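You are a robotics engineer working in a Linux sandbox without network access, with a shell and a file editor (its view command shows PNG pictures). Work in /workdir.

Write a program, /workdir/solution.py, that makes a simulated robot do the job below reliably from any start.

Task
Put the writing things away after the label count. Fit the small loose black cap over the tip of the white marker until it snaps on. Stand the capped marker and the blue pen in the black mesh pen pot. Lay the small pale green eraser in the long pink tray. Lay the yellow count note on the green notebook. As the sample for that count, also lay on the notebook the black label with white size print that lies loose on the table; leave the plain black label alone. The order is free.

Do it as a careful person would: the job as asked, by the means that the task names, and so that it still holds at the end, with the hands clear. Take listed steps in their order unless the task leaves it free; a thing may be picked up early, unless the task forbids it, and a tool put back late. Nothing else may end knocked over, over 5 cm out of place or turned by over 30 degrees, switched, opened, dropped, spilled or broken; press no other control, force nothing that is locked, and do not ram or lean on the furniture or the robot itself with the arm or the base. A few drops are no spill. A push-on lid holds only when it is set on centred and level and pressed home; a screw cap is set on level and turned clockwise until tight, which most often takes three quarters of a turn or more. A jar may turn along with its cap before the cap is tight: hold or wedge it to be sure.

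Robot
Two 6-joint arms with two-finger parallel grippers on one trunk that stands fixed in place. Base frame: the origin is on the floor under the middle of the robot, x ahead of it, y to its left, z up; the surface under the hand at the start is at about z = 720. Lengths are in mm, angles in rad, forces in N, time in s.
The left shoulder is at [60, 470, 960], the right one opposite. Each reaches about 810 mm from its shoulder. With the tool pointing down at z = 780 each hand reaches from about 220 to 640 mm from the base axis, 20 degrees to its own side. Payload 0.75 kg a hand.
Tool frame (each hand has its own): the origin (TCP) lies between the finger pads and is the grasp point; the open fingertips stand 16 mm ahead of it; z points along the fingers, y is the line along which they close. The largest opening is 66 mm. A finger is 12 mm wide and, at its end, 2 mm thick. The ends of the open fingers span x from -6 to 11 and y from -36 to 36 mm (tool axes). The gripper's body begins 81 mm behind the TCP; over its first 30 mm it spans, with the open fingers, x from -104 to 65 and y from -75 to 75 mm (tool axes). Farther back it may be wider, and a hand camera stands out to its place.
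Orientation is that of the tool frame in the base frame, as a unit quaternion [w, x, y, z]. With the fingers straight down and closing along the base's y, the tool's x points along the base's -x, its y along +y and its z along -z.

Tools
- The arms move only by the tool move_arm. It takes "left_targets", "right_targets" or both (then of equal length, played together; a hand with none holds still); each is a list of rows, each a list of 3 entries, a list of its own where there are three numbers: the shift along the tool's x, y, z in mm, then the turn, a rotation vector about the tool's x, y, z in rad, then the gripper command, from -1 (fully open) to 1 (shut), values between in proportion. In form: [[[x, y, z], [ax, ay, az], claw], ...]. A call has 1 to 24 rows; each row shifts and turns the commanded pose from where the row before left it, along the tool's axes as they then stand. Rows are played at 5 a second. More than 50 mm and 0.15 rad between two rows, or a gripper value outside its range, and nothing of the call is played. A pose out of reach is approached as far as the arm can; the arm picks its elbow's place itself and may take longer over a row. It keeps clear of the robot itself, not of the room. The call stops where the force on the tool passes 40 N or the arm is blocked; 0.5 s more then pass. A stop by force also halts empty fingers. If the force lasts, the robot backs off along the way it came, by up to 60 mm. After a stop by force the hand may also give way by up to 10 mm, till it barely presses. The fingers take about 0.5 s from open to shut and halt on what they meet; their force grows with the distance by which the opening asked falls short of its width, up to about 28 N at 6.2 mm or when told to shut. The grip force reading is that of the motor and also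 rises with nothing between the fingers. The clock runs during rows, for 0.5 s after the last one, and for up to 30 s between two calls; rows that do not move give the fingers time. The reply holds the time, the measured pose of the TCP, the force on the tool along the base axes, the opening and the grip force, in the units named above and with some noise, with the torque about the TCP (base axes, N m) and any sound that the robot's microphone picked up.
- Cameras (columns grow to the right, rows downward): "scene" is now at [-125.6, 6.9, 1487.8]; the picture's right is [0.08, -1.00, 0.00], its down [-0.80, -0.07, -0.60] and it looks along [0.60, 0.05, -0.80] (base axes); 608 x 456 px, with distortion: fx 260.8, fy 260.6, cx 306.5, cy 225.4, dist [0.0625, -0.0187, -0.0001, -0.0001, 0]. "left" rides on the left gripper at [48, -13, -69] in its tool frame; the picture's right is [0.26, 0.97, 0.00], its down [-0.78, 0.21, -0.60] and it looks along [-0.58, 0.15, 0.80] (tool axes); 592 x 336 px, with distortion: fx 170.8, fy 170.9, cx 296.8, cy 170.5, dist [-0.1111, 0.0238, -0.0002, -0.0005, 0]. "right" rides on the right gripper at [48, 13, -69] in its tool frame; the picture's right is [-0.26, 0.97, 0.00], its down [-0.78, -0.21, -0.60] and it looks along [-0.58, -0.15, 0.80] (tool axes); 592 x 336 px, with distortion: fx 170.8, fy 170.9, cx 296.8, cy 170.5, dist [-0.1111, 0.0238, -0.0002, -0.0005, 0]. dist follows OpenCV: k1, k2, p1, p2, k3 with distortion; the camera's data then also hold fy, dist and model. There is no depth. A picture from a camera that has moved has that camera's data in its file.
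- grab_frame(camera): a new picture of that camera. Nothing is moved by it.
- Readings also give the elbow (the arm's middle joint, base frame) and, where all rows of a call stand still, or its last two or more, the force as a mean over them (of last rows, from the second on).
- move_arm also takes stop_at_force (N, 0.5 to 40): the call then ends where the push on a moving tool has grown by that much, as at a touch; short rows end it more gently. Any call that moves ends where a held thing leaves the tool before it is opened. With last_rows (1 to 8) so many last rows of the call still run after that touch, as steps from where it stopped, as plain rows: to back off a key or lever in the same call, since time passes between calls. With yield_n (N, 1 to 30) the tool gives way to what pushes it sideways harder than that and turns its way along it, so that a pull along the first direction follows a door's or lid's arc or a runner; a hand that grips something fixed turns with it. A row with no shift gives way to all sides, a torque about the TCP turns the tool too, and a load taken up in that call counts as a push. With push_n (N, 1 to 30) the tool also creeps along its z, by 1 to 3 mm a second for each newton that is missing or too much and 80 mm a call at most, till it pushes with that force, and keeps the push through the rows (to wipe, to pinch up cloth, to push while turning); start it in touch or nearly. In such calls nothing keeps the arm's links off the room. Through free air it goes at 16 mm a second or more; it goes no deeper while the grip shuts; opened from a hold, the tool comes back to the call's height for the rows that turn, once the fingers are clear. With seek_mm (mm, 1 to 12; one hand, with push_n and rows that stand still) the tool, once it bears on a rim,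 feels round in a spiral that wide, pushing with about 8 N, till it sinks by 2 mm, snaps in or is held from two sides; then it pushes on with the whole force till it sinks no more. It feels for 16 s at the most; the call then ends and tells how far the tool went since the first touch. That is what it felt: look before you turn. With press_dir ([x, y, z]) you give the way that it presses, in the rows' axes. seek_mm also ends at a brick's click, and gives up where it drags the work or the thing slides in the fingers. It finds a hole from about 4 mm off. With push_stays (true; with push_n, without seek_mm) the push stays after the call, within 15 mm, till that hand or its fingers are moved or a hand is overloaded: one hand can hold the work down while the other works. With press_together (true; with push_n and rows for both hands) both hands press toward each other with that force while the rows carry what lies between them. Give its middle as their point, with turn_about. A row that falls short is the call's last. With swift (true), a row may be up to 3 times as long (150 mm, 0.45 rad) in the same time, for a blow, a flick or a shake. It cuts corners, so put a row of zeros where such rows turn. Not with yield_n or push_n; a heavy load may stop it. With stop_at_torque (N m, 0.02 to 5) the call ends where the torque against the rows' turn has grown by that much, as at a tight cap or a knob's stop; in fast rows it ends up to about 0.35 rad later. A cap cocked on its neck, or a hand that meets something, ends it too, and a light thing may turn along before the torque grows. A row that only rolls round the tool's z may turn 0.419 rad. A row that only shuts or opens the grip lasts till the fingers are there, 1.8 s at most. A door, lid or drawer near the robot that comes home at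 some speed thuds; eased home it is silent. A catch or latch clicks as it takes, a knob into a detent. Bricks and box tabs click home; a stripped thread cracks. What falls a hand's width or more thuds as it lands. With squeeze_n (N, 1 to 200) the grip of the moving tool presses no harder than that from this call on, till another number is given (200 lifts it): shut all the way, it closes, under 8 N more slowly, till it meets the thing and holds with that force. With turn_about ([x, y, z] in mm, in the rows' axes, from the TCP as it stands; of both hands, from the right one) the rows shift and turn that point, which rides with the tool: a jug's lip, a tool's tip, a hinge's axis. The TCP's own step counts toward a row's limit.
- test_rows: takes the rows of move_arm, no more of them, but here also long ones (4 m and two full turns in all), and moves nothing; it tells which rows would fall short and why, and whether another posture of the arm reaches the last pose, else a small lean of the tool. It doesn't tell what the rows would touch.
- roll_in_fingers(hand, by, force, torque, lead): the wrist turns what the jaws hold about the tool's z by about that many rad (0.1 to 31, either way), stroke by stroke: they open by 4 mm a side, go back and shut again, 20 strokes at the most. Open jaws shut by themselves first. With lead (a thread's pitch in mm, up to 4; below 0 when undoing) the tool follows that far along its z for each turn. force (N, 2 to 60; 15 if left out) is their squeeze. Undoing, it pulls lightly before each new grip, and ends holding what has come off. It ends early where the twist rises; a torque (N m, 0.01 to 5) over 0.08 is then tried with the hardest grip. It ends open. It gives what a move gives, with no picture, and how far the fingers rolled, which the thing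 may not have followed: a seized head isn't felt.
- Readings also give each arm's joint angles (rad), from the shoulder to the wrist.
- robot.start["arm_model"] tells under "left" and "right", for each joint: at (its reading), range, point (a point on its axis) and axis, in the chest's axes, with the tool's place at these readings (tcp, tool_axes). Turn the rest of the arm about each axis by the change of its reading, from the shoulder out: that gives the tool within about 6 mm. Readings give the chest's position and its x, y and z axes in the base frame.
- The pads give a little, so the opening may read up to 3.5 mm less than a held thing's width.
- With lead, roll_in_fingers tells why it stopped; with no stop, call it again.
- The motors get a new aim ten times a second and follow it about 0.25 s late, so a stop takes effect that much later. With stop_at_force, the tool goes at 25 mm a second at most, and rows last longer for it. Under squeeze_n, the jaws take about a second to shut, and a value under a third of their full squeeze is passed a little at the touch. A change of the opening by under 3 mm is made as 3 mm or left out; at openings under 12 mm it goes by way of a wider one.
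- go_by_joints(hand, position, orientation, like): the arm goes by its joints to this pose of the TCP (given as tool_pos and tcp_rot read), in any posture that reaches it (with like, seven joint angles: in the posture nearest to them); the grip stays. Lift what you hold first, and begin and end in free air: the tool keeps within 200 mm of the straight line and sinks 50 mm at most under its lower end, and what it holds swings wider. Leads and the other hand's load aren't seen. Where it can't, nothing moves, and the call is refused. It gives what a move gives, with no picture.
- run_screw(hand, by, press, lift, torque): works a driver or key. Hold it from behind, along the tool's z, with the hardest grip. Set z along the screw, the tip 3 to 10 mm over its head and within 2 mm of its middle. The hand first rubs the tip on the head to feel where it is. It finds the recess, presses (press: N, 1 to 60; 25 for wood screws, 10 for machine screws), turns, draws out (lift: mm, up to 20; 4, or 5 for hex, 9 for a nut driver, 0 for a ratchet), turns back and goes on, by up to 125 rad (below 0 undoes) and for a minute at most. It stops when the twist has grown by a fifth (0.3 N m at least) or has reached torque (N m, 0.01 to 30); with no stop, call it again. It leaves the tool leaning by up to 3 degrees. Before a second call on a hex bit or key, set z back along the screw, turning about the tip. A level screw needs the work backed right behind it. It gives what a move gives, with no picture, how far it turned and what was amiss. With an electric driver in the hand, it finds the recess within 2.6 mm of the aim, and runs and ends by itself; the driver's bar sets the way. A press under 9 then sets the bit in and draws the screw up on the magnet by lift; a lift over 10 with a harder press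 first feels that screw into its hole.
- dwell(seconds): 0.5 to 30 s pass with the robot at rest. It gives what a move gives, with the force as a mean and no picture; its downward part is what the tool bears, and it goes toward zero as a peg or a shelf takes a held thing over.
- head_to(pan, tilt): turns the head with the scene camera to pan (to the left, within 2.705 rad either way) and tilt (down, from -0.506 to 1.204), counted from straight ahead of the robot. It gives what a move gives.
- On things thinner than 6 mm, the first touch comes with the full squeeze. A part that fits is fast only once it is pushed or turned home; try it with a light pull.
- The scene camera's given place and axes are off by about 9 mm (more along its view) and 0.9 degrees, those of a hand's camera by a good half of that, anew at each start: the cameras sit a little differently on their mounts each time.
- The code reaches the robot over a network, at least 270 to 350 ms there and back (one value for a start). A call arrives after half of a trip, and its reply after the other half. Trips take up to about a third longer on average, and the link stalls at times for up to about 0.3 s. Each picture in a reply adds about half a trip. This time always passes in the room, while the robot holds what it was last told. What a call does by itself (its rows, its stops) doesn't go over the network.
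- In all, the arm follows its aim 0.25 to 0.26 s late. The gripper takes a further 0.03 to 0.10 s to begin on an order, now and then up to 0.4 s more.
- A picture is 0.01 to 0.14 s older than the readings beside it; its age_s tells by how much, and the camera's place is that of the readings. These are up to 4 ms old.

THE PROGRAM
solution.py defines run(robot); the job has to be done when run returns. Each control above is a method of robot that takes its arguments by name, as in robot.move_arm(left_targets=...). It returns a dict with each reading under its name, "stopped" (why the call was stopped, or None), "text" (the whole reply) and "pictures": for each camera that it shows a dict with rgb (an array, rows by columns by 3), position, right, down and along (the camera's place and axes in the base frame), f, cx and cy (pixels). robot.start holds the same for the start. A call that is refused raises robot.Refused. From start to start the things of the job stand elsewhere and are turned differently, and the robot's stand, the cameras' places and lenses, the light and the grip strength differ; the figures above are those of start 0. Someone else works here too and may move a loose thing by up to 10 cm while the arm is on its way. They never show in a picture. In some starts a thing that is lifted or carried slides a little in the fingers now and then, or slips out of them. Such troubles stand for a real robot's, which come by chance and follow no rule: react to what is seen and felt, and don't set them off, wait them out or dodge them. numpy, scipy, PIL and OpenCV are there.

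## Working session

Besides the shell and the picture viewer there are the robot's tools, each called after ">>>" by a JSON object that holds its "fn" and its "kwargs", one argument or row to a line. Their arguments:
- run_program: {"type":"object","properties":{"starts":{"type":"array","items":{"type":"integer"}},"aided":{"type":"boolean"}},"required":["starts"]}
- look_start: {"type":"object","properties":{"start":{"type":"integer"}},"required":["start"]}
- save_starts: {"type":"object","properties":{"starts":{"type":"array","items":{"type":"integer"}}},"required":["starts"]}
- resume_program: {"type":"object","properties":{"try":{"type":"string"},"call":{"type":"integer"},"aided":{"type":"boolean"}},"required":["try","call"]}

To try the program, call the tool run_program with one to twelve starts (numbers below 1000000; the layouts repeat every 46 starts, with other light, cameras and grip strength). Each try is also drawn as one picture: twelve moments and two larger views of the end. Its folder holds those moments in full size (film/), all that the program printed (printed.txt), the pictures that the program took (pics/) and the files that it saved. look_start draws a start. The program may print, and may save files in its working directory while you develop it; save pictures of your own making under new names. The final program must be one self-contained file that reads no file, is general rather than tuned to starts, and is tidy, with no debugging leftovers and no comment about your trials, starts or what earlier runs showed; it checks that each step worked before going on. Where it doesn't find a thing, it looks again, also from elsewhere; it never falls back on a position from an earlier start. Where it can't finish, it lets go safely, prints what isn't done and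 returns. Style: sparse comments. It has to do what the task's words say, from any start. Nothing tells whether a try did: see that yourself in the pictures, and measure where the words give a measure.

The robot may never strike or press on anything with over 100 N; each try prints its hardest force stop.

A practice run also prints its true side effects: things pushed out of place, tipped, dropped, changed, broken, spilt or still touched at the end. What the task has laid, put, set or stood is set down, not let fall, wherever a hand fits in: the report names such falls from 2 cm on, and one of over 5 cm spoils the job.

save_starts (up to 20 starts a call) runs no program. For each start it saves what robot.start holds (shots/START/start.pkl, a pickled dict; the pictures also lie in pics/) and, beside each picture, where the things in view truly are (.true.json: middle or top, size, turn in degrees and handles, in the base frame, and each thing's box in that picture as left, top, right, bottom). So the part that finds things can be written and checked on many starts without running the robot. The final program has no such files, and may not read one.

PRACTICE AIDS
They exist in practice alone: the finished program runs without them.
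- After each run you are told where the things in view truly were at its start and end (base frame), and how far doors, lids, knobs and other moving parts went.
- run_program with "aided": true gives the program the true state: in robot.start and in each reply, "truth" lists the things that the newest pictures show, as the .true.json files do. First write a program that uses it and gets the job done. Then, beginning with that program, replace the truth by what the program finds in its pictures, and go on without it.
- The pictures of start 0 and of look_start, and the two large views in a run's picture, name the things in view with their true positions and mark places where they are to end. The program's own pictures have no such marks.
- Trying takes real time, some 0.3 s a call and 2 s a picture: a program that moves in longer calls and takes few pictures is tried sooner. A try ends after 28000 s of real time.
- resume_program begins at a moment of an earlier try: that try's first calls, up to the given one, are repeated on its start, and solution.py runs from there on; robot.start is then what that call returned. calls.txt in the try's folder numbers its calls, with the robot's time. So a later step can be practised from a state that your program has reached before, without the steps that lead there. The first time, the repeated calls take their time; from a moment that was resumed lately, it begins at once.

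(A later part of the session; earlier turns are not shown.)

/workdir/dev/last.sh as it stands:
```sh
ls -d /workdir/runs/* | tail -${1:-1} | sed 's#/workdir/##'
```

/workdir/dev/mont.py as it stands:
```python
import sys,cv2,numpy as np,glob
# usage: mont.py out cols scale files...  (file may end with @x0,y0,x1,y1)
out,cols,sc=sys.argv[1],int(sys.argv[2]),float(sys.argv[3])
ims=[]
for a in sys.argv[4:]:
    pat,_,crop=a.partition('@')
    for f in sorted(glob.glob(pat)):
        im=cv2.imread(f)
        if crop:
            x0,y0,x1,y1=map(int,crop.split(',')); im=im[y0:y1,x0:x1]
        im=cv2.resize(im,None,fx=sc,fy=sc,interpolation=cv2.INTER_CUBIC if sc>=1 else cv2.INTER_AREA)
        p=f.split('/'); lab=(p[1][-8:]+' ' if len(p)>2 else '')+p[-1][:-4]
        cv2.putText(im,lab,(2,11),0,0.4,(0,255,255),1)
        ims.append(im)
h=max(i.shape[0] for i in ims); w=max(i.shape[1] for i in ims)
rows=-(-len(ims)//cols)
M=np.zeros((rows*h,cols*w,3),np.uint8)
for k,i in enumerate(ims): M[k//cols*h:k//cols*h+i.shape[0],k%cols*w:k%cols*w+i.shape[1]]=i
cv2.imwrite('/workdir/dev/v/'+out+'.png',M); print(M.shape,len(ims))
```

>>> {"fn": "run_program", "kwargs": {
  "starts": [0],
  "aided": true
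}}

```text
start 0: the program crashed; ended at 159 s after 88 calls; force stops 0; side effects: label held is still touched; picture: runs/009_start0/film.png
truly, at the start (base frame, mm): marker pen middle [464.0, -51.0, 727.0], turned -90.0 degrees; pen pot top [447.0, -298.0, 724.0], turned 97.0 degrees; pen middle [323.0, 41.0, 725.0], turned -172.0 degrees; eraser middle [372.0, -435.0, 723.0], turned 3.0 degrees; pen tray top [531.0, -348.0, 724.0], turned 89.0 degrees; count note middle [500.0, -40.0, 720.0], its own corners [[471.0, -27.0, 721.0], [486.0, -68.0, 720.0], [529.0, -53.0, 721.0], [515.0, -12.0, 721.0]], 100% lying open; notebook middle [412.0, 297.0, 726.0], turned 27.0 degrees; lone size label middle [460.0, -150.0, 721.0], its own corners [[446.0, -148.0, 721.0], [451.0, -161.0, 721.0], [474.0, -152.0, 721.0], [469.0, -139.0, 721.0]], 100% lying open; pen pot middle [447.0, -298.0, 769.0], turned 97.0 degrees; marker cap middle [339.0, -180.0, 736.0], turned -90.0 degrees; long pink tray middle [531.0, -348.0, 725.0], turned 89.0 degrees; xxxl size label middle [592.0, 82.0, 728.0], its own corners [[598.0, 94.0, 730.0], [586.0, 93.0, 725.0], [585.0, 70.0, 726.0], [598.0, 70.0, 733.0]], 100% lying open; tape tag middle [583.0, -140.0, 721.0], turned -72.0 degrees; square number 8 tub middle [650.0, 106.0, 756.0], turned -90.0 degrees; filled mailing bag middle [620.0, -513.0, 765.0]
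truly, at the end (base frame, mm): marker pen middle [464.0, -51.0, 727.0], turned -90.0 degrees; pen pot top [447.0, -298.0, 724.0], turned 97.0 degrees; pen middle [323.0, 41.0, 725.0], turned -172.0 degrees; eraser middle [372.0, -435.0, 723.0], turned 3.0 degrees; pen tray top [531.0, -348.0, 724.0], turned 89.0 degrees; count note middle [500.0, -40.0, 720.0], its own corners [[471.0, -27.0, 721.0], [486.0, -68.0, 720.0], [529.0, -53.0, 721.0], [515.0, -12.0, 721.0]], 100% lying open; notebook middle [412.0, 297.0, 726.0], turned 27.0 degrees; lone size label middle [458.0, -160.0, 721.0], its own corners [[457.0, -157.0, 725.0], [457.0, -157.0, 720.0], [457.0, -161.0, 720.0], [460.0, -160.0, 720.0]], 36% lying open; marker cap middle [339.0, -180.0, 736.0], turned -90.0 degrees; tape tag middle [583.0, -140.0, 721.0], turned -72.0 degrees; pen pot middle [447.0, -298.0, 769.0], turned 97.0 degrees; stray blank label middle [652.0, -108.0, 721.0], its own corners [[640.0, -115.0, 721.0], [652.0, -122.0, 721.0], [664.0, -100.0, 721.0], [651.0, -94.0, 721.0]], 100% lying open; long pink tray middle [531.0, -348.0, 725.0], turned 89.0 degrees; number 7 tub middle [728.0, -184.0, 742.0], turned -101.0 degrees; blank label middle [720.0, -63.0, 722.0], its own corners [[731.0, -71.0, 722.0], [732.0, -57.0, 722.0], [709.0, -54.0, 722.0], [707.0, -68.0, 722.0]], 100% lying open; blank label middle [718.0, -57.0, 723.0], its own corners [[705.0, -51.0, 723.0], [707.0, -65.0, 724.0], [731.0, -63.0, 723.0], [729.0, -49.0, 723.0]], 100% lying open
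open 0.81 top 729.0 w 30.0 0.1
TRIAL 30 5 0
    before [460.0, -154.0, 723.0] edges [14.3 14.8 12.6 14. ] open 0.81 top 729.0 w 30.0 0.1
 r t 119.0 p [ 460.5 -156.3  721.2] err [ 0.2 -0.3 -1.3] [ 0.   0.5 -0.2] F [-12.6 -10.5   5.2] w 30.0 0.0
 r t 120.7 p [ 461.2 -155.8  719.7] err [ 0.9  0.2 -2.8] [ 0.2  0.3 -0.2] F [ 0.9  1.6 10.6] w 30.0 0.3
 r t 122.0 p [ 463.5 -159.1  719.5] err [ 3.2 -3.1 -3. ] [-0.1  0.2 -0.5] F [ 4.6  0.6 11.5] w 1.9 28.8
    shut [461.0, -157.0, 724.0] edges [20.3  2.  11.2  9.5] open 0.36 top 729.0 w 1.9 28.8
 r t 124.4 p [ 461.7 -160.2  723.4] err [0. 0. 0.] [0. 0. 0.] F [ 1.9  2.9 -8.4] w 1.9 27.6
 r t 126.3 p [ 463.4 -154.8  747.5] err [3.1 1.2 2.5] [ 0.4 -0.4 -0.2] F [15.6 10.7 -8.4] w 1.9 27.7
    lifted [460.0, -154.0, 752.0] edges [19.9  2.4 11.7  8.2] open 0.41 top 757.0 w 1.9 27.7
    free [461.0, -159.0, 723.0] edges [17.5  5.8  8.6  9.9] open 0.56 top 727.0 w 29.8 0.0
TRIAL 15 16 0
    before [461.0, -159.0, 723.0] edges [17.5  5.8  8.6  9.9] open 0.56 top 727.0 w 29.8 0.0
 r t 154.7 p [ 459.7 -159.9  722.7] err [-0.3 -0.4  0.2] [-0.4  0.1 -0.2] F [-4.2 -3.2  4.7] w 14.9 0.1
 r t 156.4 p [ 459.4 -160.7  720.8] err [-0.7 -1.2 -1.7] [-0.6  0.1  0. ] F [-0.1  0.8 23.9] w 14.9 0.7
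 r t 157.8 p [ 459.7 -161.1  720.6] err [-0.4 -1.6 -1.9] [-0.6  0.1  0.1] F [ 0.3  0.2 23.9] w 1.9 28.2
    shut [458.0, -160.0, 721.0] edges [6.6 5.  4.  3.2] open 0.36 top 725.0 w 1.9 28.2
Traceback (most recent call last):
  File "solution.py", line 583, in run
    R.lift_off(); st(R); R.line(p+[0,0,25],D,step=6); st(R); sheet(robot,R,N,'lifted')
    ~~~~~~~~~~^^
  File "solution.py", line 361, in lift_off
    why = self.follow([self.goal + rise * k / 3 for k in (1, 2, 3)])
  File "solution.py", line 280, in follow
    why = self.send(aims + aims[-1:] * rest, **options)
  File "solution.py", line 260, in send
    reply = self.robot.move_arm(**{self.side + "_targets": rows}, **options)
  File "solution.py", line 550, in f
    rep=getattr(s._r,n)(**kw); s.log.append((n,kw,dict(rep)))
Refused: row 1 steps farther than a row can; nothing moved
```

```bash
cd /workdir; r=$(sh dev/last.sh); head -32 $r/printed.txt; rm $r/pics/000*; python3 dev/mont.py a 4 2.2 "$r/pics/*right.png@230,90,370,180"
```

```text
TRIAL 19 10 8
    before [460.0, -150.0, 721.0] edges [24.7 13.9 24.7 13.9] open 1.0 top 721.0 w 30.0 0.0
 r t 22.8 p [ 460.9 -151.1  722.3] err [-0.9 -0.6 -0.2] [-0.5  0.3  0.6] F [-14.8 -11.4   4.3] w 19.0 0.0
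 r t 24.5 p [ 461.3 -151.5  720.5] err [-0.5 -1.  -2. ] [-0.7 -0.   0.6] F [ 9.8  7.5 17.6] w 19.0 0.1
 r t 26.0 p [ 461.7 -151.3  720.6] err [-0.1 -0.8 -1.9] [-0.5  0.   0.4] F [-4.  -2.8 15.8] w 8.9 4.6
    shut [459.0, -150.0, 720.0] edges [17.1 13.6 18.  13.9] open 1.0 top 720.0 w 8.9 4.6
 r t 28.4 p [ 461.3 -151.5  722.9] err [0. 0. 0.] [0. 0. 0.] F [-1.5 -1.   0.2] w 7.2 0.2 stopped in row 4 (right hand): the held thing left the tool; the commanded pose is now the measured one
 r t 30.4 p [ 461.2 -150.9  742. ] err [-0.6 -0.4 -3. ] [-0.1 -0.2  0.3] F [14.4 11.7 -9. ] w 7.2 0.1
    lifted [458.0, -151.0, 721.0] edges [23.4 13.6 23.1 14.6] open 1.0 top 721.0 w 7.2 0.1
    free [458.0, -151.0, 721.0] edges [23.4 13.6 23.1 14.6] open 1.0 top 721.0 w 30.2 0.0
TRIAL 19 10 0
    before [458.0, -151.0, 721.0] edges [23.4 13.6 23.1 14.6] open 1.0 top 721.0 w 30.2 0.0
 r t 52.2 p [ 459.7 -151.6  722.6] err [-0.1 -0.4  0.1] [-0.6  0.   0.2] F [-12.5 -10.3   6.2] w 19.2 0.0
 r t 53.9 p [ 460.4 -150.7  720.7] err [ 0.6  0.5 -1.8] [-0.4 -0.4  0.2] F [ 4.7  2.7 17.3] w 19.2 0.0
 r t 59.9 p [ 460.2 -150.6  720.8] err [ 0.4  0.7 -1.7] [-0.1 -0.2  0.4] F [ 3.2  3.  17.3] w 1.9 9.5
    shut [458.0, -150.0, 720.0] edges [ 8.1 13.3  6.  12. ] open 0.56 top 722.0 w 1.9 9.5
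 r t 62.3 p [ 460.6 -149.5  730.2] err [0. 0. 0.] [0. 0. 0.] F [ 12.   10.6 -10.2] w 1.7 8.7
 r t 64.1 p [ 457.9 -152.7  742.6] err [-1.9 -1.5 -2.4] [-0.2  0.5  0.1] F [ 5.9  3.8 -8.1] w 1.7 8.9
    lifted [455.0, -155.0, 741.0] edges [13.9 11.6  7.7 11.7] open 0.66 top 744.0 w 1.7 8.9
    free [460.0, -152.0, 722.0] edges [18.4 13.9 13.9 12.2] open 0.92 top 726.0 w 29.8 0.2
TRIAL 30 5 8
    before [460.0, -152.0, 722.0] edges [18.4 13.9 13.9 12.2] open 0.92 top 726.0 w 29.8 0.2
 r t 82.4 p [ 461.6 -154.6  720.7] err [ 0.  -0.6 -1.8] [0.  0.1 0. ] F [-8.8 -7.2  5.5] w 29.8 0.1
 r t 84.2 p [ 461.2 -154.8  719.4] err [-0.3 -0.8 -3.1] [-0.1  0.2 -0. ] F [-12.8  -9.2  11.2] w 29.5 0.1
 r t 85.5 p [ 462.6 -154.3  719.6] err [ 1.  -0.3 -2.9] [0.  0.1 0.1] F [-7.3 -5.6 10.4] w 8.2 3.5
    shut [462.0, -152.0, 723.0] edges [ 6.3 13.9  6.8 13. ] open 0.51 top 729.0 w 8.2 3.5
 r t 87.6 p [ 462.2 -153.7  719.5] err [0. 0. 0.] [0. 0. 0.] F [-1.3 -1.  -0.3] w 8.2 3.3 stopped in row 1 (right hand): the held thing left the tool; the commanded pose is now the measured one
 r t 89.8 p [ 463.  -153.5  746.3] err [1.4 0.5 1.3] [ 0.2  0.1 -0.3] F [10.5  8.7 -9.2] w 8.2 3.1
    lifted [462.0, -151.0, 750.0] edges [ 6.3 13.9  5.9 12.7] open 0.51 top 757.0 w 8.2 3.1
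    free [460.0, -154.0, 723.0] edges [14.3 14.8 12.6 14. ] open 0.81 top 729.0 w 30.0 0.1
TRIAL 30 5 0
    before [460.0, -154.0, 723.0] edges [14.3 14.8 12.6 14. ] open 0.81 top 729.0 w 30.0 0.1
(990, 1232, 3) 18
```

View /workdir/dev/v/a.png

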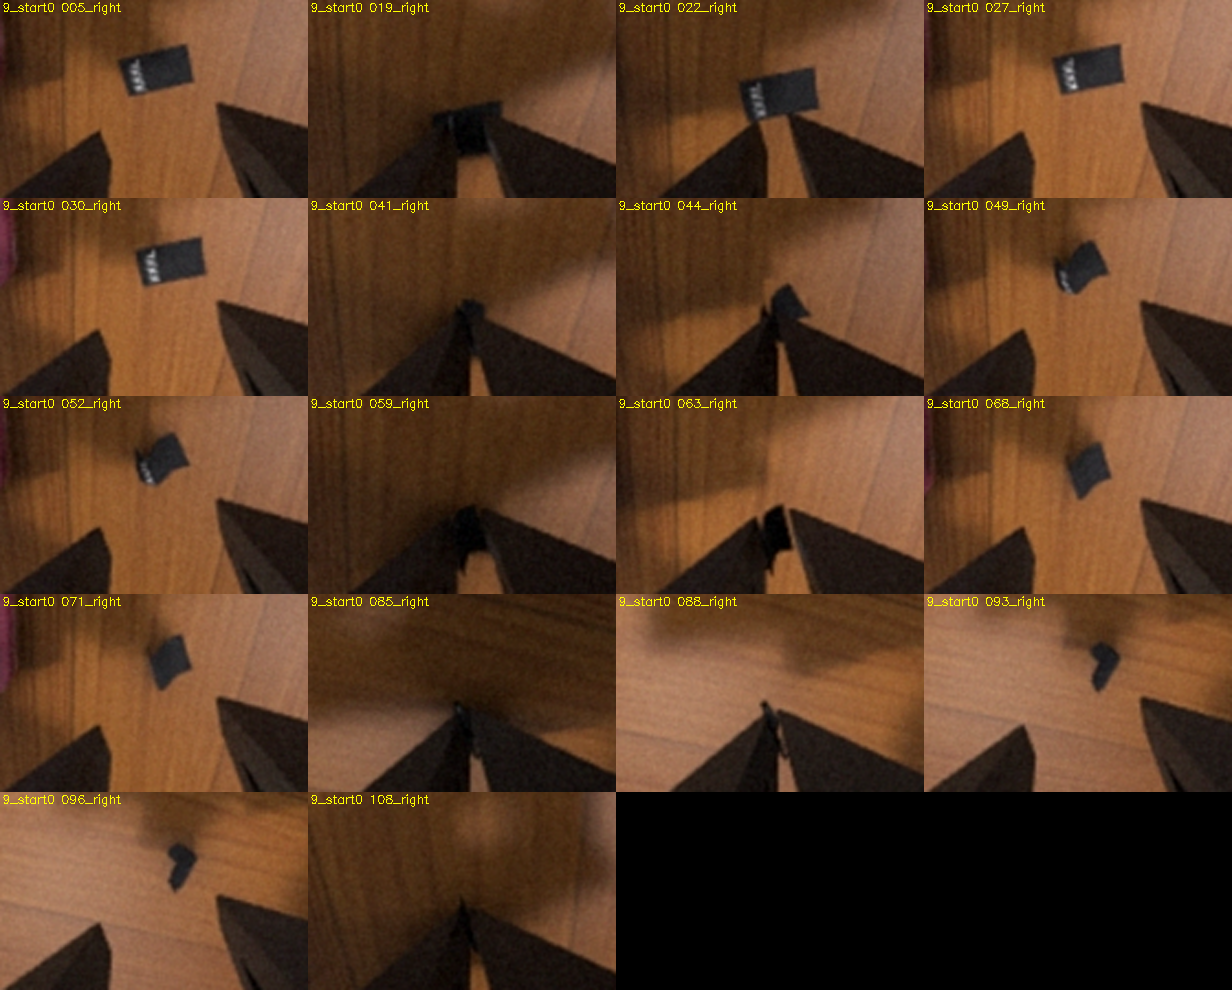

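```bash
cd /workdir && ls . src dev runs && cat src/p1_geo.py
```

```text
.:
dev
pics
runs
shots
solution.py
src
start0

dev:
004_start0.poses
004_start2.poses
005_start0.cal
005_start1.cal
005_start11.cal
005_start16.cal
005_start4.cal
005_start9.cal
ba0.py
base0.py
base1.py
cal1.py
common.py
dbg.py
fing0.py
fit0.py
fr.py
fr2.py
geo.py
last.sh
mk.py
mont.py
off.py
t.py
v

runs:
003_start0
004_start0
004_start2
005_start0
005_start1
005_start11
005_start16
005_start4
005_start9
006_start0
007_start0
008_start0
009_start0

src:
p1_geo.py
p2_arm.py
p3_calib.py
"""Tidy the writing things after the label count.

Both arms are first calibrated against the table from their own pictures. All
poses are then true base-frame poses of the point between the fingertips.
"""
import itertools

import cv2
import numpy as np
from scipy.ndimage import map_coordinates
from scipy.optimize import least_squares
from scipy.spatial.transform import Rotation

TABLE = 720.0
OPEN = 66.0
TIP = np.array([3.4, 0.0, 16.0])  # between the fingertips, in the tool frame
X, Y, Z = np.eye(3)


class Trouble(Exception):
    """A step did not work out."""


# ---------------------------------------------------------------- geometry

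def norm(v):
    return float(np.linalg.norm(v))


def unit(v):
    return np.asarray(v, float) / max(norm(v), 1e-9)


def rot(v):
    return cv2.Rodrigues(np.asarray(v, float))[0]


def rotvec(R):
    return Rotation.from_matrix(R).as_rotvec()


def heading(angle):
    return np.array([np.cos(angle), np.sin(angle), 0.0])


def bearing(v):
    return float(np.arctan2(v[1], v[0]))


def level(v):
    return np.array([v[0], v[1], 0.0])


def at_height(p, z):
    return np.array([p[0], p[1], z], float)


def downward(yaw=0.0, lean=0.0, toward=0.0):
    """Fingers down, turned by yaw, then leaning to point toward a bearing."""
    return rot(lean * np.cross(heading(toward), Z)) @ rot(yaw * Z) @ np.diag([-1.0, 1.0, -1.0])


def turn_onto(a, b):
    axis = np.cross(a, b)
    return rot(unit(axis) * np.arctan2(norm(axis), np.dot(a, b)))


class View:
    """A picture with its camera's lens and pose."""

    def __init__(self, pic):
        self.rgb = pic["rgb"]
        self.p = np.array(pic["position"], float)
        u, _, vt = np.linalg.svd(np.array([pic["right"], pic["down"], pic["along"]], float).T)
        self.R = u @ vt
        self.f = np.array([pic["f"], pic.get("fy", pic["f"])], float)
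        self.c = np.array([pic["cx"], pic["cy"]], float)
        self.dist = np.array(pic.get("dist", np.zeros(5)), float)
        self.clear = np.ones(self.rgb.shape[:2], np.uint8)

    def distort(self, n):
        k1, k2, p1, p2, k3 = self.dist
        x, y = n[..., 0], n[..., 1]
        r2 = x * x + y * y
        g = 1 + np.minimum(r2, 6) * (k1 + np.minimum(r2, 6) * (k2 + np.minimum(r2, 6) * k3))
        return np.stack([x * g + 2 * p1 * x * y + p2 * (r2 + 2 * x * x),
                         y * g + p1 * (r2 + 2 * y * y) + 2 * p2 * x * y], -1)

    def project(self, points):
        q = (np.asarray(points, float) - self.p) @ self.R
        n = np.clip(q[..., :2] / np.maximum(q[..., 2:], 1e-3), -20, 20)
        return self.distort(n) * self.f + self.c

    def ray(self, uv):
        t = (np.asarray(uv, float) - self.c) / self.f
        n = t.copy()
        for _ in range(20):
            n += 0.8 * (t - self.distort(n))
        return np.concatenate([n, np.ones_like(n[..., :1])], -1) @ self.R.T

    def sample(self, points, image=None, how=cv2.INTER_LINEAR):
        uv = self.project(points).astype(np.float32)
        return cv2.remap(self.rgb if image is None else image, uv[..., 0], uv[..., 1], how)

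    def sees(self, points):
        return self.sample(points, self.clear, cv2.INTER_NEAREST) > 0


def grid(x0, x1, y0, y1, step, z=TABLE):
    x, y = np.meshgrid(np.arange(x0, x1, step), np.arange(y0, y1, step), indexing="ij")
    return np.stack([x, y, np.full(x.shape, float(z))], -1)


def disc(radius):
    return cv2.getStructuringElement(cv2.MORPH_ELLIPSE, (2 * int(radius) + 1,) * 2)


def grow(mask, radius):
    return cv2.dilate(mask.astype(np.uint8), disc(radius)) > 0


def shrink(mask, radius):
    return cv2.erode(mask.astype(np.uint8), disc(radius)) > 0
```

```bash
cd /workdir && cat src/p2_arm.py
```

```text
# ---------------------------------------------------------------- arms

class Arm:
    """Kinematics, error model and motion of one arm."""

    # joint offsets, shift and turn of the base and of the tool, sag of four joints
    SPREAD = np.r_[[0.03] * 6, [3.0] * 3, [0.01] * 3, [1.0] * 3, [0.008] * 3, 0.002, 0.003, 0.01, 0.01]
    # how far a joint trails its aim, going up and going down
    FRICTION = [[0.002, 0.011, 0.006, 0.002, 0.004, 0.002], [-0.002, -0.028, -0.008, -0.002, -0.005, -0.002]]
    STIFFNESS = np.array([200.0, 160.0, 200.0, 80.0, 80.0, 80.0])  # N m / rad

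    def __init__(self, robot, side):
        self.robot, self.side = robot, side
        self.sign = 1 if side == "left" else -1
        model = robot.start["arm_model"][side]
        point, at = np.array(model["point"]), np.array(model["at"])
        self.shoulder = point[1] + robot.start["chest position"]
        upper = point[3] - point[1]
        self.links = norm(upper), norm(point[5] - point[3]), norm(np.array(model["tcp"]) - point[5])
        self.bend = np.arctan2(upper[:2] @ heading(-self.sign * at[0])[:2], upper[2]) - at[1]
        self.limits = np.array(model["range"])[[0, 1, 3, 4, 5, 6]]
        self.errors = np.zeros(len(self.SPREAD))
        self.senses = np.array([-self.sign, 1, 1, -self.sign, 1, -self.sign])
        self.take(robot.start)
        self.aim, self.goal = self.q.copy(), self.q.copy()
        self.drive, self.offset, self.lead = np.zeros(6), np.zeros(6), np.array(self.FRICTION)
        self.opening = self.width
        view = View(robot.start["pictures"][side])
        p, R = self.forward(self.q)
        self.given_mount = R.T @ (view.p - p), R.T @ view.R
        self.mount = self.given_mount[0] - TIP, self.given_mount[1]

    def take(self, reply):
        q = np.array(reply[self.side + "_joint angles"])[[0, 1, 3, 4, 5, 6]] * self.senses
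        p = self.forward(q)[0]
        J = np.array([self.forward(q + 1e-4 * step)[0] - p for step in np.eye(6)]).T / 1e-4
        self.q = q + np.linalg.pinv(J) @ (reply[self.side + "_tool_pos"] - p)
        self.width = reply[self.side + "_grip_width"]
        self.grip = reply[self.side + "_grasp_force"]
        self.force = np.array(reply[self.side + "_force"])
        self.reply = reply

    def forward(self, q):
        base = rot(q[0] * Z)
        fore = base @ rot((q[1] + q[2]) * Y)
        R = fore @ rot(q[3] * Z) @ rot(q[4] * Y) @ rot(q[5] * Z)
        upper = base @ [np.sin(q[1] + self.bend), 0, np.cos(q[1] + self.bend)]
        return self.shoulder + self.links[0] * upper + self.links[1] * fore[:, 2] + self.links[2] * R[:, 2], R

    def inverse(self, p, R, near=None):
        """Joints for a pose as the motors read it, and the reach left over."""
        a, b, c = self.links
        w = p - c * R[:, 2] - self.shoulder
        d = min(norm(w), a + b - 1e-3)
        elbow = np.arccos(np.clip((d * d - a * a - b * b) / (2 * a * b), -1, 1))
        upper = np.arctan2(norm(w[:2]), w[2]) - np.arctan2(b * np.sin(elbow), a + b * np.cos(elbow))
        M = (rot(bearing(w) * Z) @ rot((upper + elbow) * Y)).T @ R
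        wrist = np.array([np.arctan2(M[1, 2], M[0, 2]), np.arccos(np.clip(M[2, 2], -1, 1)),
                          np.arctan2(M[2, 1], -M[2, 0])])
        if near is not None:
            both = np.array([wrist, wrist * [1, -1, 1] + [np.pi, 0, np.pi]])
            both = (both - near[3:] + np.pi) % (2 * np.pi) - np.pi
            wrist = near[3:] + both[np.argmin(np.abs(both).sum(1))]
        return np.r_[bearing(w), upper - self.bend, elbow + self.bend, wrist], a + b - norm(w)

    def pose(self, q=None, errors=None):
        """True pose of the fingertips at these joint readings."""
        q = self.q if q is None else q
        e = self.errors if errors is None else errors
        fore = q[1] + q[2]
        hand = 0.9 * (np.sin(fore) * np.cos(q[4]) + np.cos(fore) * np.sin(q[4]) * np.cos(q[3]))
        load = np.array([7 * np.sin(q[1] + self.bend) + 4 * np.sin(fore) + hand, 4 * np.sin(fore) + hand,
                         -0.9 * np.sin(fore) * np.sin(q[4]) * np.sin(q[3]),
                         0.9 * (np.sin(fore) * np.cos(q[4]) * np.cos(q[3]) + np.cos(fore) * np.sin(q[4]))])
        p, R = self.forward(q + e[:6] + np.r_[0, e[18:] * (load - [8, 4, 0, 0]), 0])
        B = rot(e[9:12])
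        return self.shoulder + e[6:9] + B @ (p + R @ (TIP + e[12:15]) - self.shoulder), B @ R @ rot(e[15:18])

    def solve(self, p, R, near=None, spare=4.0):
        """Joint readings that truly put the fingertips at this pose, or None."""
        rp, rR = p - R @ TIP, R
        for _ in range(4):
            q, left = self.inverse(rp, rR, near)
            if left < -40:
                return None
            near = q
            (tp, tR), (fp, fR) = self.pose(q), self.forward(q)
            rR = R @ tR.T @ fR
            rp = p + R @ tR.T @ (fp - tp)
        q, left = self.inverse(rp, rR, near)
        inside = np.all(q > self.limits[:, 0] + 0.06) and np.all(q < self.limits[:, 1] - 0.06)
        return q if inside and left > spare and q[4] > 0.2 else None

    def camera(self, q=None, errors=None):
        p, R = self.pose(q, errors)
        return p + R @ self.mount[0], R @ self.mount[1]

    def look(self):
        view = View(self.robot.grab_frame(camera=self.side)["pictures"][self.side])
        R = view.R @ self.given_mount[1].T
        view.q = self.q = self.inverse(view.p - R @ self.given_mount[0], R, self.q)[0]
        view.arm, view.width = self, self.width
        self.locate(view)
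        return view

    def locate(self, view):
        """Give a picture of this hand its true pose, and mask the fingers in it."""
        view.p, view.R = self.camera(view.q)
        view.hand = p, R = self.pose(view.q)
        view.clear[:] = 1
        for side in (-1, 1):
            for back0, back1 in ((0, 15), (15, 30), (30, 45), (45, 60)):
                corners = [[x, side * (view.width / 2 + y), -b] for b in (back0, back1)
                           for x in (-5.1 - 0.33 * b, 5.1 + 0.21 * b)
                           for y in (0.09 * b, 1 + 0.42 * b + 1.1 * max(0, b - 30))]
                outline = cv2.convexHull(view.project(p + np.array(corners) @ R.T).astype(np.int32))
                cv2.fillConvexPoly(view.clear, outline, 0)
        view.clear[:] = shrink(view.clear, 2)

    def rows(self, aims, openings):
        rows, (p, R) = [], self.forward(self.aim)
        for q, opening in zip(aims, openings):
            p1, R1 = self.forward(q)
            claw = float(np.clip(1 - 2 * opening / OPEN, -1, 1))
            rows.append([(R.T @ (p1 - p)).tolist(), rotvec(R.T @ R1).tolist(), claw])
            p, R = p1, R1
        return rows

    def send(self, aims, openings=None, **options):
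        """Command these joint aims. Returns why the call stopped, if it did."""
        openings = [self.opening] * len(aims) if openings is None else list(openings)
        self.opening = openings[-1]
        for k in range(0, len(aims), 24):
            rows = self.rows(aims[k:k + 24], openings[k:k + 24])
            reply = self.robot.move_arm(**{self.side + "_targets": rows}, **options)
            self.take(reply)
            self.aim = aims[k:k + 24][-1].copy()
            why = reply["stopped"] or ("out of reach" if "out of reach" in reply["text"] else None)
            if why or "push_n" in options:
                self.aim, self.goal = self.q.copy(), self.q.copy()
                self.drive, self.offset = np.zeros(6), np.zeros(6)
            if why:
                return why
        return None

    def follow(self, path, rest=1, free=True, **options):
        """Go along a path of joint vectors, leading each joint by its friction."""
        aims, before, start = [], self.goal, self.q.copy()
        for q in path:
            way = np.where(abs(q - before) > 0.0005, np.sign(q - before), self.drive)
            self.offset = np.where(way != self.drive, np.where(way > 0, *self.lead), self.offset)
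            self.drive, before = way, q
            aims.append(q + self.offset)
        self.goal = path[-1].copy()
        why = self.send(aims + aims[-1:] * rest, **options)
        if free and not why:
            lag = np.clip(self.aim - self.q, -0.08, 0.08)
            known = ((self.q - start) * self.drive > 0.003) | ((self.goal - self.q) * self.drive > 0.001)
            self.offset = np.where(known, lag, self.offset)
            self.lead = np.where(known & [self.drive > 0, self.drive < 0], lag, self.lead)
        return why

    def between(self, q0, q1, step=30.0):
        for n in itertools.count(1):
            path = np.linspace(q0, q1, n + 1)
            poses = [self.forward(q) for q in path]
            if all(norm(a[0] - b[0]) < step and np.trace(a[1].T @ b[1]) > 1 + 2 * np.cos(0.115)
                   for a, b in zip(poses, poses[1:])):
                return list(path[1:])

    def straight(self, p, R=None, step=25.0, start=None):
        """Joint path along a straight line, or None."""
        q = self.goal if start is None else start
        p0, R0 = self.pose(q)
        turn = rotvec(R0.T @ (R0 if R is None else R))
        n = int(max(norm(p - p0) / step, norm(turn) / 0.09)) + 1
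        path = []
        for t in np.arange(1, n + 1) / n:
            q = self.solve(p0 + t * (p - p0), R0 @ rot(t * turn), q, spare=0.5)
            if q is None:
                return None
            path.append(q)
        return path

    def line(self, p, R=None, step=25.0, **options):
        path = self.straight(np.asarray(p, float), R, step)
        if path is None:
            raise Trouble(f"the {self.side} hand can't reach")
        return self.follow(path, **options)

    def jacobian(self):
        p, R = self.pose()
        moved = [self.pose(self.q + 1e-4 * step) for step in np.eye(6)]
        return np.array([np.r_[p1 - p, rotvec(R1 @ R.T)] for p1, R1 in moved]).T / 1e-4

    def settle(self, within=0.8, tries=4, slack=Z, give=0.3):
        """Nudge the fingertips onto the goal, sparing the joints that stick most."""
        goal = self.goal.copy()
        p1, R1 = self.pose(goal)
        care = np.eye(6) * ([1.0] * 3 + [45.0] * 3)
        care[:3, :3] -= (1 - give) * np.outer(slack, slack)
        for k in range(tries + 1):
            p, R = self.pose()
            miss = care @ np.r_[p1 - p, rotvec(R1 @ R.T)]
            if norm(miss[:3]) < within and norm(miss[3:]) < 1.2 or k == tries:
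                break
            J, options = care @ self.jacobian(), []
            for used in itertools.product((0, 1), repeat=3):
                used = np.r_[used, 1, 1, 1]
                step = np.linalg.solve((J * used).T @ (J * used) + 200 * np.eye(6), (J * used).T @ miss)
                turning = used[:3] * np.where(step * self.drive < 0, 1, 0.1)[:3]
                options.append((norm(J @ step - miss) + turning @ [0.3, 3.0, 1.2], len(options), step))
            step = min(options)[2]
            step[abs(step) < 0.0012] = 0
            self.goal, self.offset = self.q.copy(), self.aim - self.q
            if self.follow([self.q + step]):
                return False
        self.goal, self.offset = goal, self.aim - goal
        return norm(miss[:3]) < 2 * within

    def leaning(self, force):
        """Change of the joint aims that pushes with this force and moves nothing."""
        return self.jacobian()[:3].T @ force / 1000 / self.STIFFNESS

    def press(self, force, steps=3, **options):
        step = self.leaning(np.asarray(force, float))
        return self.send([self.aim + step * min(k / steps, 1) for k in range(1, steps + 2)], **options)

    def lift_off(self, height=8.0):
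        """Rise by the shoulder alone, so that nothing drags while it sticks."""
        rise = np.array([0, -1, 0, 0, 0.5, 0]) * height / norm((self.pose()[0] - self.shoulder)[:2])
        self.goal = self.q.copy()
        self.offset = np.where(np.arange(6) == 1, self.aim - self.q, np.clip(self.aim - self.q, *self.lead[::-1]))
        for _ in range(4):
            z = self.pose()[0][2]
            why = self.follow([self.goal + rise * k / 3 for k in (1, 2, 3)])
            self.goal = self.q.copy()
            if why or self.pose()[0][2] > z + 0.4 * height:
                return why

    def fingers(self, opening, steps=1, rest=2, **options):
        openings = list(np.linspace(min(self.width, OPEN), opening, steps + 1)[1:]) + [opening] * rest
        return self.send([self.aim] * len(openings), openings, **options)
```

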